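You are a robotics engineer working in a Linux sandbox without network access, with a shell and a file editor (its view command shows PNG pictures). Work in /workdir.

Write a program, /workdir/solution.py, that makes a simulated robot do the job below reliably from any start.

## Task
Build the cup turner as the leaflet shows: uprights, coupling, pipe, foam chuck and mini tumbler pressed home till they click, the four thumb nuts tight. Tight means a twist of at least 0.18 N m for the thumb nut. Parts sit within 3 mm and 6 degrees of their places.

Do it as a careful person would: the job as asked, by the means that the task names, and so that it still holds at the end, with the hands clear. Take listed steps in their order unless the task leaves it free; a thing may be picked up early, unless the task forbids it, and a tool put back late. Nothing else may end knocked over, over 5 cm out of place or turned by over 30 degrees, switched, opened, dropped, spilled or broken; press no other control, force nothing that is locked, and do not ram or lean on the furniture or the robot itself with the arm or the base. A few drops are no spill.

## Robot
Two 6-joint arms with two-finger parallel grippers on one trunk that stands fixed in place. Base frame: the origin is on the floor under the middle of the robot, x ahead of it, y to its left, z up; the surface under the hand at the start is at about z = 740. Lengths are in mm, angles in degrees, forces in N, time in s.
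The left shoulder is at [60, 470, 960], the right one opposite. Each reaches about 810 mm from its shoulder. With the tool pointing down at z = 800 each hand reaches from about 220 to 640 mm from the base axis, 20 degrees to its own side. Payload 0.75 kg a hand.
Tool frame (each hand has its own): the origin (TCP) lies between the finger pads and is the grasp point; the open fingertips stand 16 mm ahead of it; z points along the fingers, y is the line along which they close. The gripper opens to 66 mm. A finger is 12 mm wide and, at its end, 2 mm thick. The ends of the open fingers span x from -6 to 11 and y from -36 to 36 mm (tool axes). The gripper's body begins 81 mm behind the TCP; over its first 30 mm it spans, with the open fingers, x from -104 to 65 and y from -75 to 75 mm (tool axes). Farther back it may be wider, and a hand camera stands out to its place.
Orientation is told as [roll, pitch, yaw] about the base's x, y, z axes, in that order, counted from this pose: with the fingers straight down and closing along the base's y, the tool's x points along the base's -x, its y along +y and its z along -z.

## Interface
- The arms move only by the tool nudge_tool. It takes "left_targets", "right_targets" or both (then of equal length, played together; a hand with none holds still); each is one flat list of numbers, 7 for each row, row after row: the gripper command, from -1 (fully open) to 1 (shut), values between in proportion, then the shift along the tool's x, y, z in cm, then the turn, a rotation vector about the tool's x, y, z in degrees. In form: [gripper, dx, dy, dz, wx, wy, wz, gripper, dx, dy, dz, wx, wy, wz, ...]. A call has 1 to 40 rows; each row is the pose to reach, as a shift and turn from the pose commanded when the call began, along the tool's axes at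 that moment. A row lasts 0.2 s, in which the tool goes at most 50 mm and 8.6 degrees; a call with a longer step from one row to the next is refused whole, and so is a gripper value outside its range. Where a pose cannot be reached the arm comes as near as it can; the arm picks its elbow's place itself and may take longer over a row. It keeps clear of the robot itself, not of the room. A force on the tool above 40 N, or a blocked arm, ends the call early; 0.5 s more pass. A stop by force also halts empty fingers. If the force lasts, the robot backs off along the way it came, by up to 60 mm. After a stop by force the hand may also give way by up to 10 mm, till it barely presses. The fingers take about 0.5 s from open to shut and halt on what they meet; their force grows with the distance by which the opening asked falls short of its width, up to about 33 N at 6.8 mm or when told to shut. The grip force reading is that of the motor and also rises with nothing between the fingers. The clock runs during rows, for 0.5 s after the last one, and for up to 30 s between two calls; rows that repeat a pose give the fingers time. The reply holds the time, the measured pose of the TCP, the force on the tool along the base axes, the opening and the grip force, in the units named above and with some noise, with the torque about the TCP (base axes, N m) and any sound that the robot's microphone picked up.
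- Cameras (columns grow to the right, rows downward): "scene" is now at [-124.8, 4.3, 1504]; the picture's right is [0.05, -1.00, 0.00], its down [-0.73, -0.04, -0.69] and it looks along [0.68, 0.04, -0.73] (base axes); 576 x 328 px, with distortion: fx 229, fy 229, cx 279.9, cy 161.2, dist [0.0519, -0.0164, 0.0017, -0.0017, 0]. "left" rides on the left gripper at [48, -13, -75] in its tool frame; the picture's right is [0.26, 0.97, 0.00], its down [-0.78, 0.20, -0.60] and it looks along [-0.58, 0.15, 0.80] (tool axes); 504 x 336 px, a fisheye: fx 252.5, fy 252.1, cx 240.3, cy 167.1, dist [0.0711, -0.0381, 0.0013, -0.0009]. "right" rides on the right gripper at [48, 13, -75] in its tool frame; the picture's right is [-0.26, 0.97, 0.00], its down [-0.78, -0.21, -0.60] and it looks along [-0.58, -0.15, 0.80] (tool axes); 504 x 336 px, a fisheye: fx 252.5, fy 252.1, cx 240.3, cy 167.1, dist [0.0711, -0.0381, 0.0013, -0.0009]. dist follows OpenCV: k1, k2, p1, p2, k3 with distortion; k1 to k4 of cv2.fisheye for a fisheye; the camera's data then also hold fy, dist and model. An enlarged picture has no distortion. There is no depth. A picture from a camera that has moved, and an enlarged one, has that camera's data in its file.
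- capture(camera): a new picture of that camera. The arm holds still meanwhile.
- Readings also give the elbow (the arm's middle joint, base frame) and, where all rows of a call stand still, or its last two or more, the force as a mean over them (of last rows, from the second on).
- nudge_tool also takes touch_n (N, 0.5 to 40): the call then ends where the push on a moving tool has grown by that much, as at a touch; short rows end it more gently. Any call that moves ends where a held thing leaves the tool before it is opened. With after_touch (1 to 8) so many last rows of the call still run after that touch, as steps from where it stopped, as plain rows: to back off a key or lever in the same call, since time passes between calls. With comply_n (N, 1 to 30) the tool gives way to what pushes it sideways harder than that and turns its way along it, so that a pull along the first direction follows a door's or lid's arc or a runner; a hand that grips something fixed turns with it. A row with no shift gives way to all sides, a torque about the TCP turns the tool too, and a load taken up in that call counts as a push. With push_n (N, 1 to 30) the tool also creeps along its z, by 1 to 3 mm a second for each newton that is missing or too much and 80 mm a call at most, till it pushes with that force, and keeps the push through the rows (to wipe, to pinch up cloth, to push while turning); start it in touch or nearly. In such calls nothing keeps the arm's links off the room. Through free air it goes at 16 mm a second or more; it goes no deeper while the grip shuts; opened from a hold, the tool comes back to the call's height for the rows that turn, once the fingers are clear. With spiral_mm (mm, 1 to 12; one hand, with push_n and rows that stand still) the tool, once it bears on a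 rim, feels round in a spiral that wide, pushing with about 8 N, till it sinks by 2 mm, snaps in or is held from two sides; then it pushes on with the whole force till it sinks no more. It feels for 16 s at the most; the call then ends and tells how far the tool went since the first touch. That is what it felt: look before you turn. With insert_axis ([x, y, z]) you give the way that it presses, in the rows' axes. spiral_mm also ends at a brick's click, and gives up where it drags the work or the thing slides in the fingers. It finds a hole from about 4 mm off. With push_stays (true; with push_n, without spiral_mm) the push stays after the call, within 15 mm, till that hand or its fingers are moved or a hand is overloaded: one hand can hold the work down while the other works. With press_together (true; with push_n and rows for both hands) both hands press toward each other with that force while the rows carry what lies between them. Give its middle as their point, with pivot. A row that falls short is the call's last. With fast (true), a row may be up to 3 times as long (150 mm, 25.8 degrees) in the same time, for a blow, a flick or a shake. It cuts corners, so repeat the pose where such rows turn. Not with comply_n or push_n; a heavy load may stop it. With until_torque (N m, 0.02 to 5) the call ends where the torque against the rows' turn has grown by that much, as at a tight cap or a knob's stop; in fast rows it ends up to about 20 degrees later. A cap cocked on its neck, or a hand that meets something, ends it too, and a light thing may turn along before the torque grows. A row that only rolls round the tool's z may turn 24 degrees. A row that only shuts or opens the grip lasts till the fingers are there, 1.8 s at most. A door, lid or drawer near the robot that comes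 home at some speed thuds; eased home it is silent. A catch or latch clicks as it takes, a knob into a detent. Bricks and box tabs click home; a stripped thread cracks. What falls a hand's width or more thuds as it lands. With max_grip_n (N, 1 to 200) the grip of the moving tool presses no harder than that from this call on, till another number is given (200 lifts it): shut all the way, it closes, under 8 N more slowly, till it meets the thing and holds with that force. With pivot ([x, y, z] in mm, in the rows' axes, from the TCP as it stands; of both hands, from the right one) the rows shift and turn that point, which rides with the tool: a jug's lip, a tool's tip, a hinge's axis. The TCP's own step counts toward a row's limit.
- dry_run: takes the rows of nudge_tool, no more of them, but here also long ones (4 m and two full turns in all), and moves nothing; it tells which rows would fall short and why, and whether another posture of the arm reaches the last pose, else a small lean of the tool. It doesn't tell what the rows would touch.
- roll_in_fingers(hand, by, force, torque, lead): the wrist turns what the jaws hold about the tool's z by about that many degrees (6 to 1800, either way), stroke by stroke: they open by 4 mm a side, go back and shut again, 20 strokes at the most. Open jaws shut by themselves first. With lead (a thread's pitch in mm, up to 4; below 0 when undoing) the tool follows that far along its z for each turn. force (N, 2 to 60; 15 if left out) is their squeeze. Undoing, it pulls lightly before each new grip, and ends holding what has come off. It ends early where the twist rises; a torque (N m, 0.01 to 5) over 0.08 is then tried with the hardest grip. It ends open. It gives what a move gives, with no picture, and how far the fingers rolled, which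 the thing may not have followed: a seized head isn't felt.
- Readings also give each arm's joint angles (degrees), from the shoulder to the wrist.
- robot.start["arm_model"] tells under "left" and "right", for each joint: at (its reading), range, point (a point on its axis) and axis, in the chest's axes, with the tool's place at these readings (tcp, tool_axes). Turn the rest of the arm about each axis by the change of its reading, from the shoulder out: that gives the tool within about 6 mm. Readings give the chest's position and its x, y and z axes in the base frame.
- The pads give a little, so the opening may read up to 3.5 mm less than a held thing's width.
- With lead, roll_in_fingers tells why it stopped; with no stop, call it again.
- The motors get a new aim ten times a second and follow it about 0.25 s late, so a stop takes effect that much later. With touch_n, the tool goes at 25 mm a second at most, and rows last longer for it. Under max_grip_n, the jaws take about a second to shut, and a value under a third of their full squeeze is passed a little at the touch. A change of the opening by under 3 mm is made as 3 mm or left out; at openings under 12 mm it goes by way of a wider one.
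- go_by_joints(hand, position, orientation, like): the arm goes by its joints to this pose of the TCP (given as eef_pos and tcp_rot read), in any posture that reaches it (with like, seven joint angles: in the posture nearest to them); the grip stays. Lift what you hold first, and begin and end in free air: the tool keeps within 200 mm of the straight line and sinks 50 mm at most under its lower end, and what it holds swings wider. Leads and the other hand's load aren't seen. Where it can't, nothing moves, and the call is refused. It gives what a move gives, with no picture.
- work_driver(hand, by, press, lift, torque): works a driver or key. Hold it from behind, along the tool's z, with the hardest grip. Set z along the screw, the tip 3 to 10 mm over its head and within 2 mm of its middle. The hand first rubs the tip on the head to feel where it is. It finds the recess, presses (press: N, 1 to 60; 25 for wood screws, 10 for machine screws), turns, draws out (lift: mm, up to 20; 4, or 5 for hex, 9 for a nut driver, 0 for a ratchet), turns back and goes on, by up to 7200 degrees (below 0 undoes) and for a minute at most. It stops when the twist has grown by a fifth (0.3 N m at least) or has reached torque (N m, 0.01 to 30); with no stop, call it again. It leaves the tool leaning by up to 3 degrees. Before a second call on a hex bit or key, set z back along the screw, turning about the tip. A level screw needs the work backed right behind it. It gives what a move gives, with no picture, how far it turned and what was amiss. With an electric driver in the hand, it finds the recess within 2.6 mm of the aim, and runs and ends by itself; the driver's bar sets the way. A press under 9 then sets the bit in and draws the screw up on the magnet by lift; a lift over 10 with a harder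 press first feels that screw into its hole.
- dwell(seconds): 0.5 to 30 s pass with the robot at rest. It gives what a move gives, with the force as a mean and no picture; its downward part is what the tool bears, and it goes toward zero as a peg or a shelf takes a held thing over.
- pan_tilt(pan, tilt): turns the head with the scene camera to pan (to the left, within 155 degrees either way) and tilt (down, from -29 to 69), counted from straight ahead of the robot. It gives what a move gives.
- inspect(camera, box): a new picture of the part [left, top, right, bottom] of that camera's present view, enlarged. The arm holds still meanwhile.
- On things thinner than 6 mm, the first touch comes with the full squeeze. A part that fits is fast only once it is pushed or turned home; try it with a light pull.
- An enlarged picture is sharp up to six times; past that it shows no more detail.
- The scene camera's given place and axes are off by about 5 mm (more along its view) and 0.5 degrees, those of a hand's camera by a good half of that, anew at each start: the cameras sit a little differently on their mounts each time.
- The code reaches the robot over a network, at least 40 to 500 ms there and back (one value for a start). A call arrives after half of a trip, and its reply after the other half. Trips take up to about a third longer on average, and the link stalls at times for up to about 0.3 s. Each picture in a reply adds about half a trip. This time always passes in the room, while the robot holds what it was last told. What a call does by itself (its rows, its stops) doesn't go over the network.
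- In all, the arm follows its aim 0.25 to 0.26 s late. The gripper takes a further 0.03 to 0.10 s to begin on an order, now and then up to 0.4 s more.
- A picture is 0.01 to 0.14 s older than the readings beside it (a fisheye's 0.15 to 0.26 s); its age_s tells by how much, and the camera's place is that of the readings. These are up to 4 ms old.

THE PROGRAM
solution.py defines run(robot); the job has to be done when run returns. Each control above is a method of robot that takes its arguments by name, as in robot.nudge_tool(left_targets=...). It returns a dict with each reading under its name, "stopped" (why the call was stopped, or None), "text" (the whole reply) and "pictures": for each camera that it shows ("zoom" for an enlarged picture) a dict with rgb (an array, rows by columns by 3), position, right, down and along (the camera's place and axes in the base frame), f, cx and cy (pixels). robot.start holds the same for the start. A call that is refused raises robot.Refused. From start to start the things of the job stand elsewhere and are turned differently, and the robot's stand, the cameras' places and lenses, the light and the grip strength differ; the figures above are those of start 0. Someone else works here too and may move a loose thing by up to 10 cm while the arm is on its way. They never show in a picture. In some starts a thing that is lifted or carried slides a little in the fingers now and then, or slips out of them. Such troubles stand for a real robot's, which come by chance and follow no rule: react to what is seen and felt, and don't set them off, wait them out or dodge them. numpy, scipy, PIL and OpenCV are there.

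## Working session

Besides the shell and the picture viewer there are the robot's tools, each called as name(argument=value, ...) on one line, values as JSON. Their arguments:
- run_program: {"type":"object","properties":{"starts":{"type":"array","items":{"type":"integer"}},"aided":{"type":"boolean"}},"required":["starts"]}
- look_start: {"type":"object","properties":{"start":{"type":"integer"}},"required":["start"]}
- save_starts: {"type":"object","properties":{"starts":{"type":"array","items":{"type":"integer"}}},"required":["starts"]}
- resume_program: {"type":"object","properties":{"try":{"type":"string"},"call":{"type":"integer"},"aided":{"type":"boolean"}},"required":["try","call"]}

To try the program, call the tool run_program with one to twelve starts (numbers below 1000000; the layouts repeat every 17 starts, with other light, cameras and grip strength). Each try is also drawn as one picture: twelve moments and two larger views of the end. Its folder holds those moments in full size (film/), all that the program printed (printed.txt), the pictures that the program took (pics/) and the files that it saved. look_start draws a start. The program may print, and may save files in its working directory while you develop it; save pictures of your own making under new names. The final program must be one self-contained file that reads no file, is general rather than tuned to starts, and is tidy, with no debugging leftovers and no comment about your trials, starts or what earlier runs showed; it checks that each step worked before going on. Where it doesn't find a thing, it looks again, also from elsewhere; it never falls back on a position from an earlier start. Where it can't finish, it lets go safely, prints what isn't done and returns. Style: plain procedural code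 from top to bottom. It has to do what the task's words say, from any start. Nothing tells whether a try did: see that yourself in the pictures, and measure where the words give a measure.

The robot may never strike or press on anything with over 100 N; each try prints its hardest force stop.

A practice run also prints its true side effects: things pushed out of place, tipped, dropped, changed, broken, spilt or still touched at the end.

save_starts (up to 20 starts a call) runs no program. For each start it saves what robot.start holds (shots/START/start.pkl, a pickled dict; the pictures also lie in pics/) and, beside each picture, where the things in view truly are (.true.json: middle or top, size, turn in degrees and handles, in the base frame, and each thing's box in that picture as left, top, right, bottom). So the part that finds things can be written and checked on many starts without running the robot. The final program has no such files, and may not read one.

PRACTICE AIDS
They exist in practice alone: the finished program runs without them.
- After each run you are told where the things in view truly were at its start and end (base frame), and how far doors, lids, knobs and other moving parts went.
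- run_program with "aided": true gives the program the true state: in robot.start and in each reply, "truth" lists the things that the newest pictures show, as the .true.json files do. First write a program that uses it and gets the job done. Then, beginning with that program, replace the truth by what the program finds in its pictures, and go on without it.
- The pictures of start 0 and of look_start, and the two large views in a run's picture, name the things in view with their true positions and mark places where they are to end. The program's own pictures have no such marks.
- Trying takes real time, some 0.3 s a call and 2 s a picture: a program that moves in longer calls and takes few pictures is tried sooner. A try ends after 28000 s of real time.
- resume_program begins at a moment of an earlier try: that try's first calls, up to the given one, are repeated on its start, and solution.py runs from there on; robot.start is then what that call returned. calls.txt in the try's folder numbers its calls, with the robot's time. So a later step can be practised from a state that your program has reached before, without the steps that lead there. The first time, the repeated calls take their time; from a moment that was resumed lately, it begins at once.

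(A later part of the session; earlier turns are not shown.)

```bash
cd /workdir; cat src/d_vision.py src/g_look.py
```

```text
# ---------------------------------------------------------------- fitting models to pictures

def camera_pose(picture):
    axes = np.array([picture["right"], picture["down"], picture["along"]], float).T
    return pose(Rotation.from_matrix(axes).as_matrix(), picture["position"])


def prepare(picture, camera):
    """A view: an enlarged picture with its slopes and thinned edges. The soft rims of shadows are played down."""
    smooth = cv2.GaussianBlur(picture["rgb"].astype(np.float32), (0, 0), 1.1)
    level = smooth - 0.8 * cv2.GaussianBlur(smooth, (0, 0), 3.0)
    scale = 1 / (8 * np.sqrt(120 * (cv2.blur(cv2.blur(smooth.mean(2), (21, 21)), (21, 21)) + 20)))[..., None]
    gx, gy = cv2.Sobel(level, -1, 1, 0) * scale, cv2.Sobel(level, -1, 0, 1) * scale
    xx, xy, yy = (cv2.GaussianBlur((a * b).sum(2), (0, 0), 0.7) for a, b in ((gx, gx), (gx, gy), (gy, gy)))
    strength = np.sqrt(np.hypot(xx - yy, 2 * xy))
    grain = max(float(np.median(np.sqrt(xx + yy))), 0.0015)
    twice = np.arctan2(2 * xy, xx - yy)
    u, v = np.meshgrid(np.arange(level.shape[1], dtype=np.float32), np.arange(level.shape[0], dtype=np.float32))
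    du, dv = np.cos(twice / 2), np.sin(twice / 2)
    ridge = np.all([strength >= cv2.remap(strength, u + s * du, v + s * dv, cv2.INTER_LINEAR) for s in SIDES], 0)
    weight = ridge * strength ** 2 / (strength ** 2 + (3 * grain) ** 2)
    return dict(rgb=smooth, f=picture["f"], centre=np.array([picture["cx"], picture["cy"]]), camera=camera,
                size=np.array(level.shape[1::-1]), slopes=(gx, gy), grain=grain, blurred={}, covers=(),
                edges=np.dstack([weight * np.cos(twice), weight * np.sin(twice)]).astype(np.float32))


def project(view, points):
    local = apply(inverse(view["camera"]), points)
    return local[..., :2] / np.maximum(local[..., 2:], 1) * view["f"] + view["centre"]


def in_picture(view, pixels):
    return np.all((pixels > 3) & (pixels < view["size"] - 4), -1)


def sample(image, pixels):
    pixels = pixels.astype(np.float32)
    return cv2.remap(image, pixels[..., 0], pixels[..., 1], cv2.INTER_LINEAR, borderMode=cv2.BORDER_REPLICATE)


def visible_edges(view, model, T, limit=800):
    """Indices of the model's edge points that show when it has pose T; the view's covers are (model, pose, fringe)."""
    eye = view["camera"][:3, 3]
    way = apply(inverse(T), eye) - model["points"]
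    outline = (way * model["left"]).sum(1) * (way * model["right"]).sum(1) < 0
    k = np.flatnonzero(model["sharp"] | outline)
    k = k[in_picture(view, project(view, apply(T, model["points"][k])))]
    k = k[np.linspace(0, len(k) - 1, min(len(k), limit)).astype(int)]
    for cover, place, fringe in [*view["covers"], (model, T, -0.3)]:
        k = k[~hidden_by(cover, place, apply(T, model["points"][k]), eye, fringe)]
    return k


def edge_normals(view, model, T, k):
    """Edge points, their pixels, the edges' normals there and the share of the picture's edges that each stands for."""
    points = apply(T, model["points"][k])
    pixels = project(view, points)
    along = project(view, points + model["along"][k] @ T[:3, :3].T) - pixels
    length = norm(along) * model["length"][k]
    return points, pixels, unit(along)[:, ::-1] * [1, -1], length / length.sum()


def nearest_edges(view, pixels, normals, spread):
    """For each pixel, how far along its normal the likeliest edge of the picture lies, and how clear that is."""
    steps = np.arange(-np.ceil(2.5 * spread) - 1, np.ceil(2.5 * spread) + 1.1)
    line = pixels[:, None] + steps[:, None] * normals[:, None]
    gx, gy = (sum(sample(g, line + side * normals[:, None, ::-1] * [1, -1]) for side in (-2, 0, 2)) / 3 for g in view["slopes"])
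    nx, ny = normals.T[:, :, None, None].astype(np.float32)
    across, lengthwise = norm(gx * nx + gy * ny), norm(gx * ny - gy * nx)
    before, here, after = across[:, :-2], across[:, 1:-1], across[:, 2:]
    place = steps[1:-1] + np.clip(0.5 * (before - after) / np.minimum(before + after - 2 * here, -1e-9), -0.5, 0.5)
    strength = np.maximum(here - 2 * lengthwise[:, 1:-1], 0) * (here >= before) * (here > after)
    appeal = np.sqrt(strength) * np.exp(-0.5 * (place / spread) ** 2)
    best = np.arange(len(pixels)), appeal.argmax(1)
    return place[best], strength[best] ** 2 / (strength[best] ** 2 + (2.5 * view["grain"]) ** 2)


def pixel_rates(view, points, normals, pivot):
    """How far edge points move along their normals in the picture for each component of a step."""
    local = apply(inverse(view["camera"]), points)
    depth = local[:, 2:]
    rate = np.c_[normals, -(normals * local[:, :2]).sum(1, keepdims=True) / depth] * view["f"] / depth
    rate = rate @ view["camera"][:3, :3].T
    return np.c_[rate, np.radians(np.cross(points - pivot, rate))]


def doubt_of(shifts, turns, axes=np.eye(4)):
    """The covariance of a step, from its spreads along and about a frame's axes."""
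    R = np.kron(np.eye(2), axes[:3, :3])
    return R @ np.diag(np.r_[np.ones(3) * shifts, np.ones(3) * turns] ** 2) @ R.T


def edge_evidence(view, model, T, k, spread):
    """For the edge points k: their rates, their gaps to the picture's edges, how clear those are, and their shares."""
    points, pixels, normals, share = edge_normals(view, model, T, k)
    return pixel_rates(view, points, normals, apply(T, model["middle"])), *nearest_edges(view, pixels, normals, spread), share


def refine(views, model, guess, doubt, start=None, spreads=(5, 3, 2, 1.3, 1, 1)):
    """Fits the model's edges in one view or more. doubt is the covariance of a step from the guess, about the model's middle."""
    T = guess if start is None else start
    prior = np.linalg.inv(doubt)
    for n, spread in enumerate(spreads):
        if n % 3 == 0:
            shown = [(view, k) for view in views for k in [visible_edges(view, model, T)] if len(k) >= 12]
        if not shown:
            return dict(pose=guess, score=0.0, doubt=doubt, surprise=0.0)
        rates, gap, clarity, share = (np.concatenate(column) for column in zip(*[edge_evidence(view, model, T, k, spread) for view, k in shown]))
        so_far, step = step_between(guess, T, model["middle"]), np.zeros(6)
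        for _ in range(3):
            weight = 60 * share * clarity / (1 + ((gap - rates @ step) / (0.6 * spread)) ** 2) ** 2 / (0.6 * spread) ** 2
            evidence = rates.T @ (rates * weight[:, None])
            step = np.linalg.solve(evidence + prior, rates.T @ (weight * gap) - prior @ so_far)
        T = moved(T, apply(T, model["middle"]), step)
    agreement = clarity * np.exp(-0.5 * ((gap - rates @ step) / 0.9) ** 2)
    return dict(pose=T, score=float(share @ agreement) / len(shown), doubt=np.linalg.inv(evidence + prior),
                surprise=float((so_far + step) @ prior @ (so_far + step)))


def best_shifts(view, model, T, reach, count=2, blur=2.0):
    """Scores and poses near T, shifted across the line of sight by up to reach mm, at which the edges agree best."""
    k = visible_edges(view, model, T, 220)
    if len(k) < 12:
        return []
    _, pixels, normals, share = edge_normals(view, model, T, k)
    if blur not in view["blurred"]:
        view["blurred"][blur] = cv2.GaussianBlur(view["edges"], (0, 0), blur)[::2, ::2] * blur * 2.5
    per_mm = view["f"] / apply(inverse(view["camera"]) @ T, model["middle"])[2]
    half = int(np.clip(reach * per_mm / 2, 1, 70)) + 1
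    field = np.pad(view["blurred"][blur], ((half, half), (half, half), (0, 0)))
    windows = np.lib.stride_tricks.sliding_window_view(field, (2 * half + 1, 2 * half + 1), (0, 1))
    u, v = np.round(pixels / 2).astype(int).T
    twice = np.c_[normals[:, 0] ** 2 - normals[:, 1] ** 2, 2 * normals[:, 0] * normals[:, 1]]
    score = np.tensordot((twice * share[:, None]).astype(np.float32), windows[v, u], 2)
    rows, columns = np.nonzero(score >= cv2.dilate(score, np.ones((5, 5), np.uint8)))
    best = np.argsort(-score[rows, columns])[:count]
    return [(score[row, column], shift(view["camera"][:3, :2] @ [column - half, row - half] * 2 / per_mm) @ T)
            for row, column in zip(rows[best], columns[best])]


# ---------------------------------------------------------------- finding things

# Colours against the table's: log red / green, log blue / green and log brightness, as middle and spread.
WOOD, PLAIN = ((0.28, -0.23, -0.2), (0.13, 0.13, 0.5)), (0.11, 0.06)
COLOURS = {
    "leaflet": ((*PLAIN, 0.3), (0.06, 0.06, 0.15)), "base": ((0.2, -0.14, 0.1), (0.08, 0.11, 0.3)),
    "left tray": ((0.09, 0.1, -0.55), (0.05, 0.05, 0.22)), "right tray": ((0.09, 0.1, -0.55), (0.05, 0.05, 0.22)),
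    "motor upright": WOOD, "pipe upright": WOOD, "motor clamp": WOOD, "pipe clamp": WOOD,
    "cord peg": ((0.33, 0.03, -0.75), (0.14, 0.09, 0.35)), "drip pan": ((-0.26, 0.55, -0.4), (0.17, 0.2, 0.5)),
    "motor": ((0.07, 0, -0.45), (0.07, 0.07, 0.42)), "washer": ((*PLAIN, 0.1), (0.05, 0.05, 0.3)),
    "thumb nut": ((0.85, 0.08, -0.4), (0.33, 0.16, 0.5)), "coupling": ((0.33, -0.35, -0.55), (0.13, 0.22, 0.4)),
    "pipe": ((*PLAIN, 0.2), (0.05, 0.05, 0.25)), "foam chuck": ((-0.22, -0.68, -0.3), (0.17, 0.25, 0.5)),
    "tumbler": ((0.5, 0.31, -0.1), (0.26, 0.16, 0.45)), "table": ((0, 0, -0.1), (0.05, 0.06, 0.4)),
}


NO_FIT = dict(score=0.0, surprise=0.0)


def shades(rgb):
    level = np.log(rgb + 8)
    return np.stack([level[..., 0] - level[..., 1], level[..., 2] - level[..., 1], level.mean(-1)], -1)


def likeness(view, kind):
    """How much each pixel has the colour of a kind of thing."""
    middle, spread = COLOURS[kind]
    return np.exp(-0.5 * norm((shades(view["rgb"]) - world["table shade"][view["name"]] - middle) / spread) ** 3 / 1.7).astype(np.float32)


def snap(camera, points):
    """A view of the part of a camera's picture that holds the points."""
    lens = world["lenses"][camera]
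    eye = world["scene"] if camera == "scene" else tool_pose(camera) @ arms[camera]["mount"]
    local = apply(inverse(eye), points)
    angle = np.radians(np.minimum(angle_between(local, Z), 60))[:, None]
    pixels = unit(local[:, :2]) * lens["f"] * (np.tan(angle) if camera == "scene" else angle * (1 + 0.05 * angle ** 2))
    size = np.array(lens["rgb"].shape[1::-1])
    low, high = (np.clip(corner + [lens["cx"], lens["cy"]], 0, size) for corner in (pixels.min(0), pixels.max(0)))
    shape = size / size[1] if camera == "scene" else np.ones(2)
    half = shape * np.clip(((high - low) / shape).max() / 2 + 3, size[1] / 11, size[1] / 2)
    centre = np.clip((low + high) / 2, half, size - half)
    reply = listen(world["robot"].inspect(camera=camera, box=[int(v) for v in np.r_[centre - half, centre + half]]))
    return dict(prepare(reply["pictures"]["zoom"], eye), name=camera)


def around(point, radius):
    return point + radius * np.r_[np.eye(3), -np.eye(3)]


def outline_of(model, T, slack):
    return np.vstack([around(point, slack) for point in apply(T, model["corners"])])


def aimed_at(view, *targets):
    """The view with what may stand between the camera and its targets: the grippers and the other things."""
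    covers = []
    for hand in HANDS:
        if hand == view["name"] or in_view(view, PALM, tool_pose(hand)) or in_view(view, FINGERS[0], tool_pose(hand)):
            covers += [(fingers(arms[hand]["opening"]), tool_pose(hand), 0.8)] + [(PALM, tool_pose(hand), 3)] * (hand != view["name"])
    for thing in world["things"]:
        if thing["pose"] is not None and not any(thing is target for target in targets) and in_view(view, MODELS[thing["kind"]], thing["pose"]):
            covers.append((MODELS[thing["kind"]], thing["pose"], -0.9))
    return dict(view, covers=covers)


def in_view(view, model, T):
    pixels = project(view, apply(T, model["corners"]))
    return np.all(pixels.max(0) > 0) and np.all(pixels.min(0) < view["size"])


def shade_around(view, thing):
    """The table's shades in a ring round a thing."""
    ring = apply(thing["pose"], np.c_[arc((0, 0), 1, 0, 357, 120) * (MODELS[thing["kind"]]["high"][:2] * 1.2 + 30), np.zeros(120)])
    for model, place, _ in aimed_at(view)["covers"]:
        ring = ring[~hidden_by(model, place, ring, view["camera"][:3, 3], 2)]
    pixels = project(view, ring)
    column, row = pixels[in_picture(view, pixels)].astype(int).T
    return shades(view["rgb"][row, column])


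def silhouette(view, model, T):
    mask, points = np.zeros(view["size"][::-1], np.uint8), apply(T, model["hull"])
    pixels = np.clip(project(view, points), -3000, 3000)[apply(inverse(view["camera"]), points)[:, 2] > 20]
    return cv2.fillConvexPoly(mask, cv2.convexHull(np.round(pixels).astype(np.int32)), 1) if len(pixels) else mask


def reach_of(doubt):
    """How far off a thing may be."""
    return 2.5 * np.sqrt(np.linalg.eigvalsh(doubt[:3, :3])[-1])


def fit_near(views, model, T, doubt):
    """The best fit of a model that is within its doubt of pose T."""
    reach, middle, starts = reach_of(doubt), apply(T, model["middle"]), [T]
    for view in views:
        steps = np.random.default_rng(0).multivariate_normal(np.zeros(6), doubt, 12)
        sight = middle - view["camera"][:3, 3]
        steps[:, :3] = np.outer(steps[:, :3] @ unit(sight), unit(sight))
        change = (np.radians(norm(steps[:, 3:])) + norm(steps[:, :3]) / norm(sight)).mean() * model["radius"] * view["f"] / norm(sight)
        tries = [T, *moved(T, middle, np.stack([steps, -steps])[:, :int(change / 1.5)].reshape(-1, 6))] if change > 3 else [T]
        hits = [hit for guess in tries for hit in best_shifts(view, model, guess, reach, blur=2.5)]
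        starts += [start for _, start in sorted(hits, key=lambda hit: -hit[0])[:4 // len(views)]]
    best = max((refine(views, model, T, doubt, start) for start in starts), key=merit)
    return max(best, refine(views, model, T, doubt, best["pose"], (6, 5, 4, 3, 2, 1.3, 1, 1)), key=merit)


def merit(fit):
    return fit["score"] - 0.004 * fit["surprise"] + 0.4 * fit.get("overlap", 0)


def mounted():
    return [thing for thing in world["things"] if "on base" in thing]


def model_of(thing):
    """A thing's model; that of the base takes in all that is on it."""
    if thing["kind"] != "base":
        return MODELS[thing["kind"]]
    return group([(MODELS["base"], np.eye(4))] + [(MODELS[part["kind"]], part["on base"]) for part in mounted()])


def put(thing, T):
    """Notes where a thing is, or with None that this is not known."""
    thing["pose"] = T
    for part in mounted() if thing["kind"] == "base" else []:
        part["pose"] = None if T is None else T @ part["on base"]


def rest_orientations(kind, step, rests):
    """The ways a kind of thing can lie, at headings some degrees apart."""
    found = []
    for up in rests:
        turns = SYMMETRY.get(kind, 1) if up[:2] == (0, 0) else 1
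        headings = np.arange(-30, 31, step) if kind == "leaflet" else np.arange(0, 360 / turns, step) if turns < ROUND else [0]
        found += [turn(Z, a) @ aligning(np.array(up, float), Z) for a in headings]
    return found


def let_down(kind, T, way):
    """Pose T, slid along a way till the thing lies on top of the build, or on the base, a tray or the table."""
    model = MODELS[kind]
    supports = [thing for thing in standing_things() if kind not in ("base", "leaflet", *TRAYS)]
    foot = np.r_[apply(T, model["middle"])[:2], apply(T, model["hull"])[:, 2].min()]
    offsets = np.outer(world["table"] + np.arange(150, -0.1, -0.5) - foot[2], way / way[2])
    build = [thing for thing in supports if "on base" in thing]
    met = offsets[gaps(foot + offsets, 0, build, 2, False) < 0]
    if len(met) and gaps(apply(T, SKINS[kind]) + met[0] + 1.5 * Z, 0, build, 2, False).min() > 0:
        return shift(met[0]) @ T
    grounds = [thing for thing in supports if thing["kind"] in ("base", *TRAYS)]
    touching = gaps(apply(T, SKINS[kind]) + offsets[-61:, None], 0, grounds, 2, False).min(1) < 0.1
    return shift(offsets[touching.argmax() - 61 if touching.any() else -1]) @ T


def with_colour(fit, view, model, tint):
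    """A fit, also judged by how well its outline parts the tinted pixels from the rest."""
    inside = silhouette(view, model, fit["pose"])
    rim = cv2.dilate(inside, np.ones((2 * int(0.1 * np.sqrt(inside.sum())) + 3,) * 2)) - inside
    within, without = ((tint * mask).sum() / (mask.sum() + 1) for mask in (inside, rim))
    return dict(fit, score=fit["score"] * min(1, 0.5 + 1.5 * within), overlap=within - without)


def search(view, thing, spot, reach, *fits):
    """The best fit of a thing lying in any way near a spot, or of the fits given. The best is also tried end for end."""
    kind, model, view, tint = thing["kind"], model_of(thing), aimed_at(view, thing), unexplained(view, thing)
    per_mm = view["f"] / apply(inverse(view["camera"]), spot)[2]
    tinted = dict(view, edges=view["edges"] * cv2.dilate(tint, np.ones((7, 7)))[..., None], blurred={}, covers=())
    step, blur = np.clip(600 / model["radius"], 5, 15), max(2, round(0.035 * model["radius"] * per_mm))
    hits, fits = [], [with_colour(fit, view, model, tint) for fit in fits]
    for R in rest_orientations(kind, step, RESTS[kind] + LEANS.get(kind, [])):
        T = let_down(kind, shift(spot) @ R @ shift(-MODELS[kind]["middle"]), unit(spot - view["camera"][:3, 3]))
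        hits += best_shifts(tinted, model, T, reach, 1, blur)
    tilt = np.clip(400 / model["radius"] - 2, 0.3, 12)
    starts = [T for _, T in sorted(hits, key=lambda hit: -hit[0])[:12]]
    for _ in range(2):
        for T in starts:
            T = let_down(kind, T, unit(apply(T, MODELS[kind]["middle"]) - view["camera"][:3, 3]))
            fit = refine([view], model, T, doubt_of((8, 8, 3), (tilt, tilt, step)), None, (7, 5, 4, 3, 2, 1.5, 1, 1))
            fits.append(with_colour(fit, view, model, tint))
        starts = [turn(Z, 180, apply(fit["pose"], MODELS[kind]["middle"])) @ fit["pose"] for fit in sorted(fits, key=merit)[-1:]]
    return max(fits, key=merit, default=NO_FIT)


def unexplained(view, thing):
    """Which pixels have a thing's colour and belong to nothing else of a like colour."""
    tint = likeness(view, thing["kind"])
    for s in SIDES if view["name"] in HANDS else ():
        finger = dict(hull=finger_section(s, 0) + finger_section(s, 72))
        tint *= 1 - silhouette(view, finger, tool_pose(view["name"]) @ shift(0, s * arms[view["name"]]["opening"] / 2, 0))
    for known in standing_things(thing):
        (ours, our_spread), (theirs, their_spread) = COLOURS[thing["kind"]], COLOURS[known["kind"]]
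        alike = norm(np.subtract(ours, theirs) / np.add(our_spread, their_spread)) < 1.5
        if known["kind"] not in TRAYS and (alike or "on base" not in known):
            mask = cv2.dilate(silhouette(view, MODELS[known["kind"]], known["pose"]), np.ones((3, 3)))
            tint[mask > 0] *= 0.5 if known["kind"] == "base" and thing["kind"] not in TRAYS else 0
    return tint


def table_views():
    """Views of the whole table. Their novelty is high near edges that were not there at the end of the survey."""
    views = [snap("scene", np.array([(x, y + s * 270, world["table"]) for x in (world["front"] + 20, world["front"] + 560) for s in SIDES]))
             for y in (440, 0, -440)]
    for view, earlier in zip(views, world["surveyed"]):
        fresh = (norm(view["edges"]) > 0.6) & (cv2.dilate(norm(earlier["edges"]), np.ones((5, 5))) < 0.3)
        view["novelty"] = 0.12 + np.minimum(15 * cv2.GaussianBlur(fresh.astype(np.float32), (0, 0), 4), 1)
    return views


def colour_spots(views, thing):
    """Places on the table where a thing's colour gathers, the likeliest first."""
    model, cell = MODELS[thing["kind"]], 3.0
    grid = np.stack(np.meshgrid(np.arange(world["front"], 1150 if thing["kind"] == "leaflet" else world["front"] + 520, cell), np.arange(-1300, 0, cell) + world["wall"],
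                                [world["table"] + (model["middle"][2] if len(RESTS[thing["kind"]]) == 1 else 15)], indexing="ij"), -1)[:, :, 0]
    tint = np.zeros(grid.shape[:2], np.float32)
    for view in views:
        pixels = project(view, grid)
        tint = np.maximum(tint, sample(unexplained(view, thing) * view.get("novelty", 1), pixels) * in_picture(view, pixels))
    width = 0.4 * model["radius"] / cell
    tint = cv2.GaussianBlur(tint, (0, 0), width) - 0.7 * cv2.GaussianBlur(tint, (0, 0), 3 * width)
    peaks = (tint >= cv2.dilate(tint, np.ones((2 * int(width) + 7,) * 2))) & (tint > 0.25 * tint.max())
    return grid[peaks][np.argsort(-tint[peaks])]


def misses_near(thing, point):
    """How often a thing was not there when a hand came for it near a point."""
    return sum(norm((point - miss)[:2]) < 25 for miss in thing["misses"])


def best_find(thing, views, first=()):
    """The best fit of a thing at some first spots, and at those that have its colour in some views."""
    radius, best = MODELS[thing["kind"]]["radius"], NO_FIT
    for spot in [*first, *colour_spots(views, thing)[:6]]:
        fit = search(snap(views[0]["name"], around(spot, radius + 30)), thing, spot, 0.4 * radius + 15)
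        if fit["score"]:
            sight = np.r_[unit(spot - views[0]["camera"][:3, 3]), 0, 0, 0]
            fit["doubt"] = fit["doubt"] + 12 ** 2 * np.outer(sight, sight)
            fit["surprise"] += 40 * (misses_near(thing, apply(fit["pose"], MODELS[thing["kind"]]["middle"])) // 2)
        best = max(best, fit, key=merit)
        if merit(best) > 0.7:
            break
    return best


def hand_views(point):
    """Views from the free hands: of a point, and then of the rest of the table."""
    for place in [point, *([world["front"] + 170, y, world["table"]] for y in (130, -130, 400, -400))]:
        hand = HANDS[int(place[1] < 0)]
        T, q = viewpoints(hand, place, 330, 50)
        if len(T) and not arms[hand]["held"]:
            travel(hand, T[np.argmin(angle_between((T @ arms[hand]["mount"])[:, :3, 2], -Z) + np.abs(q - joints(hand)).max(1) / 10)], 40)
            yield snap(hand, around(place, 300))
            park(hand)


def find(thing, views, also=()):
    """Looks over the whole table for a thing; as long as it is in doubt, also in further views."""
    last = thing["pose"]
    put(thing, None)
    best = best_find(thing, views, [] if last is None else [apply(let_down(thing["kind"], last, -Z), MODELS[thing["kind"]]["middle"])])
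    for view in also if merit(best) < 0.5 else ():
        best = max(best, best_find(thing, [view]), key=merit)
        if merit(best) > 0.55:
            break
    if best["score"] < 0.3:
        put(thing, last)
        raise Lost(f"the {thing['kind']} was not found", thing)
    put(thing, best["pose"])
    thing.update(doubt=best["doubt"] + doubt_of((3, 3, 2), 1), sure=False, lost=False)
```

```bash
cd /workdir; cat src/h_survey.py src/e_arms.py
```

```text
# ---------------------------------------------------------------- survey and calibration

def new_thing(kind, place=None):
    world["things"].append(dict(kind=kind, pose=place, doubt=doubt_of(8, 3), sure=True, lost=False, misses=[], failed=[], cornered=0))
    return world["things"][-1]


def the(kind):
    return next(thing for thing in world["things"] if thing["kind"] == kind)


def wake(robot):
    """Takes over the robot's data and draws both hands back."""
    pictures = robot.start["pictures"]
    world.update(robot=robot, lenses=pictures, table=740.0, front=200.0, wall=700.0, things=[], surveyed=[], clicks=0, pops=0)
    world["table shade"] = {}
    for hand in HANDS:
        arms[hand] = dict(offsets=np.zeros(6), friction=np.array([0.14, 0.24, 0.42, 0.15, 0.2, 0.2]), grip=-1.0, held=None, gripped=56,
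                          mount=inverse(read_pose(robot.start, hand)) @ camera_pose(pictures[hand]))
    take_readings(robot.start)
    for hand in HANDS:
        forget_aim(hand)
    for hand in HANDS:
        park(hand)
    take_readings(robot.pan_tilt(pan=0, tilt=50))
    world["scene"] = camera_pose(robot.capture(camera="scene")["pictures"]["scene"])


def survey_table():
    """Finds the table's colour and edges, the leaflet, the base and the trays."""
    views = table_views()
    shade = shades(views[1]["rgb"]).reshape(-1, 3)
    world["table shade"] = dict(scene=np.median(shade[shade[:, 0] < np.percentile(shade[:, 0], 35)], 0))
    grid = np.stack(np.meshgrid(np.arange(150, 600, 2.0), np.arange(-200, 200, 4.0), [world["table"]], indexing="ij"), -1)[:, :, 0]
    pixels = project(views[1], grid)
    bare = (sample(likeness(views[1], "table"), pixels) * in_picture(views[1], pixels)).mean(1)
    world["front"] = grid[np.argmax(cv2.blur(bare, (1, 9)) > 0.5 * bare.max()), 0, 0]
    find(new_thing("base"), views)
    find(new_thing("leaflet"), [snap("scene", around(np.array([800, 100, world["table"] + 100]), 450))])
    trays = [new_thing(kind) for kind in TRAYS]
    for tray, view in zip(trays, views[::2]):
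        find(tray, [view])
        if heading(tray["pose"]) > 0:
            tray["pose"] = tray["pose"] @ turn(Z, 180)
    world["wall"] = middle_of(trays[0])[1] + 340


LANDMARKS = ("base", *TRAYS)
SPREADS = np.r_[([0.8] * 3 + [2.5] * 3 + [2.5] * 3 + [0.3] * 3) * 2, [6] * 3, [0.5] * 3, [20, 20, 5] * 3, 1]


def adopt(x, given):
    """Takes x as the errors in what was given: joint readings, cameras' places, landmarks' places and the table's height."""
    for k, hand in enumerate(HANDS):
        arms[hand].update(offsets=x[12 * k:12 * k + 6], mount=given[hand] @ from_vector(x[12 * k + 6:12 * k + 12]))
    world.update(scene=given["scene"] @ from_vector(x[24:30]), table=given["table"] + x[-1])
    for kind, step in zip(LANDMARKS, x[30:39].reshape(3, 3)):
        the(kind)["pose"] = shift(*(given[kind][:2, 3] + step[:2]), world["table"]) @ turn(Z, heading(given[kind]) + step[2])


def expected_pose(sighting):
    """Where the calibration puts what was sighted, in the frame of its view."""
    camera = sighting["view"]["name"]
    tool = None if camera == "scene" else arm_poses(camera, sighting["read"] + arms[camera]["offsets"])[0]
    eye = world["scene"] if camera == "scene" else tool @ arms[camera]["mount"]
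    return sighting["view"]["camera"] @ inverse(eye) @ (tool if sighting["kind"] == "fingers" else the(sighting["kind"])["pose"])


def measure(sighting, doubt):
    expected = expected_pose(sighting)
    fit = fit_near([sighting["view"]], sighting["model"], expected, doubt)
    floor = doubt_of(0.1, 0.1) if sighting["kind"] == "fingers" else doubt_of(0.4, 0.12 if sighting["kind"] == "base" else 0.3)
    evidence = np.linalg.inv(fit["doubt"] + floor) * np.clip((fit["score"] - 0.3) / 0.4, 0.001, 1) ** 3
    sighting.update(pose=fit["pose"], score=fit["score"], weight=np.linalg.cholesky(evidence).T)


def adjust(x, given, sightings):
    """The errors that explain the sightings best; sightings that disagree with the rest count less."""
    def misfits(x):
        adopt(x, given)
        return np.array([s["weight"] @ step_between(s["pose"], expected_pose(s), s["model"]["middle"]) for s in sightings])

    miss = misfits(x)
    rates = np.stack([misfits(x + 0.01 * nudge) - miss for nudge in np.diag(SPREADS)], -1).reshape(-1, len(x)) / 0.01
    for tolerance in (300, 100, 30, 15, 8, 5, 4, 4):
        weight = np.repeat(1 / (1 + (norm(miss) / tolerance) ** 2), 6)
        x = x - SPREADS * np.linalg.solve(rates.T @ (rates * weight[:, None]) + np.eye(len(x)), rates.T @ (weight * miss.ravel()) + x / SPREADS)
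        miss = misfits(x)
    return x


def calibrate():
    """Looks at the fingers, the base and the trays from postures that differ as much as possible, and solves for the errors."""
    given = dict(scene=world["scene"], table=world["table"], **{hand: arms[hand]["mount"] for hand in HANDS},
                 **{kind: the(kind)["pose"] for kind in LANDMARKS})
    models = {kind: group([(MODELS[part], T) for part, T in [(kind, np.eye(4)), *TRAYS.get(kind, ())] if part != "thumb nut"]) for kind in LANDMARKS}
    x, sightings = np.zeros(len(SPREADS)), []
    for kind in LANDMARKS:
        view = snap("scene", outline_of(models[kind], the(kind)["pose"], 10))
        sightings.append(dict(view=view, kind=kind, model=models[kind]))
        measure(sightings[-1], doubt_of(8, 2))
    for hand in HANDS:
        postures, bare = [joints(hand)], []
        for kind, away in (("base", 330), ("base", 280), ("base", 330), ("base", 280), (hand + " tray", 380)):
            T, q = viewpoints(hand, middle_of(the(kind)), away, 70)
            novelty = norm((q[:, None] - postures) * [1, 1, 1, 1, 1, 0.3]).min(1) - 0.12 * np.abs(q - joints(hand)).max(1)
            travel(hand, T[np.argmax(novelty - 1e3 * (T[:, 2, 3] < world["table"] + 190))], 60)
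            postures.append(joints(hand))
            view = snap(hand, around(apply(tool_pose(hand) @ arms[hand]["mount"], 100 * Z), 80))
            sightings += [dict(view=view, read=arms[hand]["read"], kind="fingers", model=fingers(arms[hand]["opening"])),
                          dict(view=aimed_at(view, the(kind)), read=arms[hand]["read"], kind=kind, model=models[kind])]
            measure(sightings[-2], doubt_of(4, 0.4))
            measure(sightings[-1], doubt_of(18, 3.5) if len(postures) < 4 else doubt_of(9, 1.5))
            x = adjust(x, given, sightings)
            bare.append(shade_around(view, the(kind)))
        world["table shade"][hand] = np.median(np.vstack(bare), 0)
        park(hand)
    for sighting in sightings:
        if sighting["kind"] != "fingers":
            measure(sighting, doubt_of(4, 1))
    adjust(x, given, sightings)
    for kind in LANDMARKS:
        the(kind)["doubt"] = doubt_of((1, 1, 0.3), (0.1, 0.1, 0.3))


def survey_parts():
    """Checks each part's place on its tray, and looks over the table for those that are not there."""
    for tray, stock in TRAYS.items():
        parts = [new_thing(kind, the(tray)["pose"] @ place) for kind, place in stock]
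        view = snap("scene", np.vstack([apply(part["pose"], MODELS[part["kind"]]["corners"]) for part in parts + [the(tray)]]))
        for part in parts:
            model = MODELS[part["kind"]]
            fit = fit_near([aimed_at(view, part)], model, part["pose"], doubt_of((2, 2, 0.5), (0.5, 0.5, 2)))
            tint = likeness(view, part["kind"])[silhouette(view, model, fit["pose"]) > 0].mean()
            part.update(pose=fit["pose"], doubt=fit["doubt"] + doubt_of((2, 2, 0.3), (0.5, 0.5, 1)), sure=part["kind"] != "thumb nut",
                        lost=fit["score"] + 0.3 * min(tint, 0.5) < (0.23 if part["kind"] == "coupling" else 0.42))
    find_lost()
    world["surveyed"] = table_views()


def check_tray(tray):
    """Looks whether a tray has moved; what lies on it has moved along."""
    model, before = MODELS[tray["kind"]], tray["pose"]
    view = aimed_at(snap("scene", outline_of(model, before, 20)), tray)
    fit = fit_near([view], model, before, doubt_of((6, 6, 0.3), (0.1, 0.1, 2)))
    if fit["score"] < 0.3:
        fit = search(view, tray, middle_of(tray), 110, fit)
    after = min(level(fit["pose"]) @ symmetries(tray["kind"]), key=lambda T: abs(wrapped(heading(T) - heading(before))))
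    if fit["score"] > 0.3 and norm(step_between(before, after, np.zeros(3)) * [1, 1, 0, 0, 0, 2]) > 4:
        for thing in standing_things(*mounted()):
            if np.all(np.abs(apply(inverse(before), middle_of(thing))[:2]) < model["high"][:2]):
                thing["pose"] = after @ inverse(before) @ thing["pose"]


def find_lost():
    """Looks for the things that are lost, the largest first. Those that aren't found stay lost."""
    lost = sorted((thing for thing in world["things"] if thing["lost"]), key=lambda thing: -MODELS[thing["kind"]]["radius"])
    views = table_views() if lost else []
    for thing in lost:
        thing.pop("way out", None)
        with contextlib.suppress(Lost):
            find(thing, views, hand_views(middle_of(thing)))
        for hand in HANDS:
            park(hand)


# ---------------------------------------------------------------- the arms

SHOULDERS = {"left": np.array([60.0, 470, 960]), "right": np.array([60.0, -470, 960])}
UPPER_ARM, FOREARM, HAND = np.array([60.0, 0, 300]), 300.0, 199.8
JOINT_LOW, JOINT_HIGH = np.array([-130, -80, 24, -140, 16, -164]), np.array([130, 63, 165, 140, 119, 164])
STIFFNESS = np.array([2.5, 6, 8, 1.4, 2, 0.27])                  # N m for a degree
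JOINT_SCATTER = np.array([0.08, 0.15, 0.12, 0.1, 0.12, 0.12])
FLANGE, DOWN = spin(Y, 90), np.diag([-1.0, 1, -1])


def arm_poses(hand, q):
    """The tool's pose, the elbow and the wrist for one set of joint angles or many."""
    R = spin(Z, q[..., 0]) @ spin(Y, q[..., 1])
    elbow = SHOULDERS[hand] + R @ UPPER_ARM
    R = R @ spin(Y, q[..., 2] - 90)
    wrist = elbow + FOREARM * R[..., 0]
    R = R @ spin(X, q[..., 3]) @ spin(Y, q[..., 4]) @ spin(X, q[..., 5]) @ FLANGE
    return pose(R, wrist + HAND * R[..., 2]), elbow, wrist


def joints_for(hand, T):
    """Joint angles for one tool pose or many; beyond reach the arm is stretched toward it."""
    x, y, z = (T[..., :3, 3] - HAND * T[..., :3, 2] - SHOULDERS[hand]).T
    out, upper = np.hypot(x, y), norm(UPPER_ARM)
    span = np.hypot(out, z)
    rise = np.arctan2(z, out) + np.arccos(np.clip((upper ** 2 + span ** 2 - FOREARM ** 2) / (2 * upper * span), -1, 1))
    waist = np.degrees(np.arctan2(y, x))
    shoulder = np.degrees(np.arctan2(UPPER_ARM[2], UPPER_ARM[0]) - rise)
    dip = np.degrees(np.arctan2(upper * np.sin(rise) - z, out - upper * np.cos(rise)))
    M = spin(Y, -dip) @ spin(Z, -waist) @ T[..., :3, :3] @ FLANGE.T
    wrist = np.degrees([np.arctan2(M[..., 1, 0], -M[..., 2, 0]), np.arccos(np.clip(M[..., 0, 0], -1, 1)),
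                        np.arctan2(M[..., 0, 1], M[..., 0, 2])])
    return np.stack([waist, shoulder, dip - shoulder + 90, *wrist], -1)


def joint_room(q):
    """Degrees left to the nearest joint limit."""
    return np.minimum(q - JOINT_LOW, JOINT_HIGH - q).min(-1)


def friction_band(hand, q):
    """A joint comes to rest in a band beside its aim: the band's middle and half its width."""
    T, elbow, wrist = arm_poses(hand, q)
    lever = 0.83 * elbow + 1.02 * wrist + 0.4 * T[..., :3, 3] - 2.25 * SHOULDERS[hand]
    load = 9.81e-3 * (lever * spin(Z, q[..., 0])[..., 0]).sum(-1)[..., None] * np.eye(6)[1]
    return [0, 0.23, 0.34, 0, 0, 0] + 0.142 * load, arms[hand]["friction"] + 0.099 * load


def read_pose(reply, hand):
    return pose(Rotation.from_euler("xyz", reply[hand + "_tcp_rot"], degrees=True).as_matrix() @ DOWN, reply[hand + "_eef_pos"])


def joints(hand):
    """The true joint angles: the readings and their calibrated offsets."""
    return arms[hand]["read"] + arms[hand]["offsets"]


def tool_pose(hand):
    return arm_poses(hand, joints(hand))[0]


def listen(reply):
    """Counts the clicks of parts that go home and the pops of parts that come out again."""
    for line in reply["text"].splitlines():
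        if line.startswith("heard"):
            world["clicks"] += line.count("snap") + line.count("click")
            world["pops"] += line.count("pop")
    return reply


def take_readings(reply):
    listen(reply)
    for hand, arm in arms.items():
        arm.update(read=joints_for(hand, read_pose(reply, hand)), opening=reply[hand + "_gripper_width"],
                   squeeze=reply[hand + "_grip_force"], twist=read_pose(reply, hand)[:3, 2] @ reply[hand + "_wrist_torque"],
                   force=np.array(reply.get(hand + "_mean force", reply[hand + "_force"])))
        if arm["held"]:
            put(arm["held"], tool_pose(hand) @ arm["held"]["in hand"])
    return reply


def resting_aim(hand, q):
    """The aim at which the joints stay at q and press on nothing."""
    return q - arms[hand]["offsets"] - friction_band(hand, q)[0]


def forget_aim(hand):
    """After the robot has moved by itself, its aim is taken to lie in the middle of the friction band."""
    arms[hand].update(aim=resting_aim(hand, joints(hand)), trust=0.0)


def send(aims):
    """Runs rows of joint aims for one hand or both. The last aim of the shorter list is held."""
    count = max(len(rows) for rows in aims.values())
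    aims = {hand: np.vstack([arms[hand]["aim"], rows] + [rows[-1]] * (count - len(rows))) for hand, rows in aims.items()}
    tools = [arm_poses(hand, rows)[0] for hand, rows in aims.items()]
    steps = np.array([to_vector(inverse(T[:-1]) @ T[1:]) for T in tools])
    splits = np.maximum(norm(steps[..., :3]) / 47, norm(steps[..., 3:]) / 8.2).max(0).astype(int) + 1
    places = np.concatenate([k + np.arange(1, n + 1) / n for k, n in enumerate(splits)])
    for chunk in np.array_split(places, np.ceil(len(places) / 40)):
        targets, ends = {}, {}
        for hand, rows in aims.items():
            q = np.array([np.interp(chunk, np.arange(count + 1), column) for column in rows.T]).T
            v = to_vector(inverse(arm_poses(hand, arms[hand]["aim"])[0]) @ arm_poses(hand, q)[0])
            targets[hand + "_targets"] = np.c_[np.full(len(q), arms[hand]["grip"]), v[:, :3] / 10, v[:, 3:]].ravel().tolist()
            ends[hand] = q[-1]
        reply = take_readings(world["robot"].nudge_tool(**targets))
        for hand in aims:
            arms[hand].update(aim=ends[hand], trust=arms[hand]["trust"] * (hand + " hand out of reach" not in reply["text"]))
        if reply["stopped"]:
            for hand in aims:
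                forget_aim(hand)
            raise Setback(f"the move was stopped: {reply['stopped']}")
    return reply


def paced(hand, path, speed):
    """Rows along a path of joint angles, at up to speed mm/s and gentle at both ends."""
    T = arm_poses(hand, path)[0]
    steps = to_vector(inverse(T[:-1]) @ T[1:])
    turns = np.maximum(norm(steps[:, 3:]), 0.7 * np.abs(np.diff(path, axis=0)).max(1))
    rows = np.r_[0, np.cumsum(np.maximum(norm(steps[:, :3]) / (0.2 * speed), turns / min(7.5, speed / 12)) + 1e-6)]
    weights = np.r_[0.5, np.ones(int(rows[-1])), 0.5] if rows[-1] > 0.5 else np.ones(1)
    return np.array([np.interp(np.cumsum(weights) / weights.sum() * rows[-1], rows, column) for column in path.T]).T


def aims_for(hand, rows):
    """Aims that lead each joint through its friction to the wanted angles."""
    steps = np.diff(np.vstack([joints(hand), rows]), axis=0)
    way = np.sign(steps) * (np.abs(steps) > 0.035 / len(rows))
    return resting_aim(hand, rows) + way * friction_band(hand, rows)[1], way[-1]


def follow(hand, path, speed, free=True):
    """Moves along a path of joint angles. In free air it learns from where the joints end."""
    arm, rows = arms[hand], paced(hand, path, speed)
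    aims, way = aims_for(hand, rows)
    send({hand: np.vstack([aims, aims[-1], resting_aim(hand, rows[-1])])})
    if free:
        miss = joints(hand) - rows[-1]
        arm["aim"] = arm["aim"] + miss * (1 - 0.7 * arm["trust"])
        arm["friction"] = np.clip(arm["friction"] - 0.12 * arm["trust"] * way * np.clip(miss, -0.3, 0.3), 0.03, 0.8)
        arm["trust"] = min(arm["trust"] + 0.5, 1)


def straight_line(hand, start, end):
    step = step_between(start, end, np.zeros(3))
    shares = np.linspace(0, 1, int(max(norm(step[:3]) / 8, norm(step[3:]) / 3)) + 2)
    return joints_for(hand, moved(start, start[:3, 3], shares[:, None] * step))


def glide(hand, target, speed=100, free=True):
    path = straight_line(hand, tool_pose(hand), target)
    if joint_room(path).min() < min(-7, joint_room(path[0]) - 1) or np.abs(np.diff(path, axis=0)).max() > 25:
        raise Setback("the arm can't go there in a straight line")
    follow(hand, path, speed, free)


def joint_rates(hand, point):
    """The step of a point of the tool for a degree of each joint, as columns."""
    T = arm_poses(hand, joints(hand) + 0.01 * np.r_[np.zeros((1, 6)), np.eye(6)])[0]
    return np.array([step_between(T[0], turned, point) for turned in T[1:]]).T / 0.01


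def settle(hand, target, point, way, across=0.5, along=1.2):
    """Brings a point of the tool to its place within tolerances across and along a way.
    Every joint that moves adds an error of its own, so the last corrections use as few joints as will do."""
    weights = np.diag([1 / across] * 3 + [1 / 1.0] * 3)
    weights[:3, :3] -= np.outer(way, way) * (1 / across - 1 / along)
    for attempt in range(9):
        miss = step_between(tool_pose(hand), target, point)
        if norm(weights @ miss) < 1 + 0.1 * attempt:
            return
        if norm(miss[:3]) > 5 or norm(miss[3:]) > 3:
            if attempt > 1:
                raise Setback("something is in the hand's way")
            glide(hand, target, 70)
            continue
        rates, choices = weights @ joint_rates(hand, point), []
        for used in list(itertools.product((0, 1), repeat=6))[1:]:
            change = np.linalg.solve((rates * used).T @ (rates * used) + np.eye(6), (rates * used).T @ weights @ miss)
            choices.append((np.hypot(norm(weights @ miss - rates @ change), np.linalg.norm(rates * used * JOINT_SCATTER)), change))
        follow(hand, joints(hand) + np.outer([0, 1], min(choices, key=lambda choice: choice[0])[1]), 60)


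def strain(hand, point, force):
    """How far the joints' aims must lead for a point of the tool to push with a force."""
    return np.degrees(joint_rates(hand, point)[:3].T @ force) / 1000 / STIFFNESS


def push_aim(hand, point, force):
    """The aim at which a point of the tool pushes with a force from where it is."""
    lead = strain(hand, point, force)
    return resting_aim(hand, joints(hand)) + lead + friction_band(hand, joints(hand))[1] * np.clip(lead / 0.2, -1, 1)


def stay(hand, relaxed=False):
    """Holds still while the fingers move or the strain is taken off. No harm can come of that, so a stop is only a delay."""
    for _ in range(3):
        with contextlib.suppress(Setback):
            send({hand: [resting_aim(hand, joints(hand)) if relaxed else arms[hand]["aim"]] * 2})
            return


def roll(hand, by, opening, step=23, **options):
    """Sets the fingers and turns the last joint alone; tells whether the turn was stopped."""
    arm = arms[hand]
    arm["grip"] = 1 - opening / 33
    rows = [(arm["grip"], 0, 0, 0, 0, 0, angle) for angle in np.linspace(0, by, int(abs(by) / step) + 2)]
    reply = take_readings(world["robot"].nudge_tool(**{hand + "_targets": np.ravel(rows).tolist()}, **options))
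    arm["aim"][5] += by
    if reply["stopped"]:
        arm.update(aim=arm["read"], trust=0.0)
        stay(hand, relaxed=True)
    return bool(reply["stopped"])


def set_opening(hand, opening):
    """Opens the fingers to a width; 0 shuts them with their whole force."""
    arms[hand]["grip"] = float(np.clip(1 - opening / 33, -1, 1))
    stay(hand)
```

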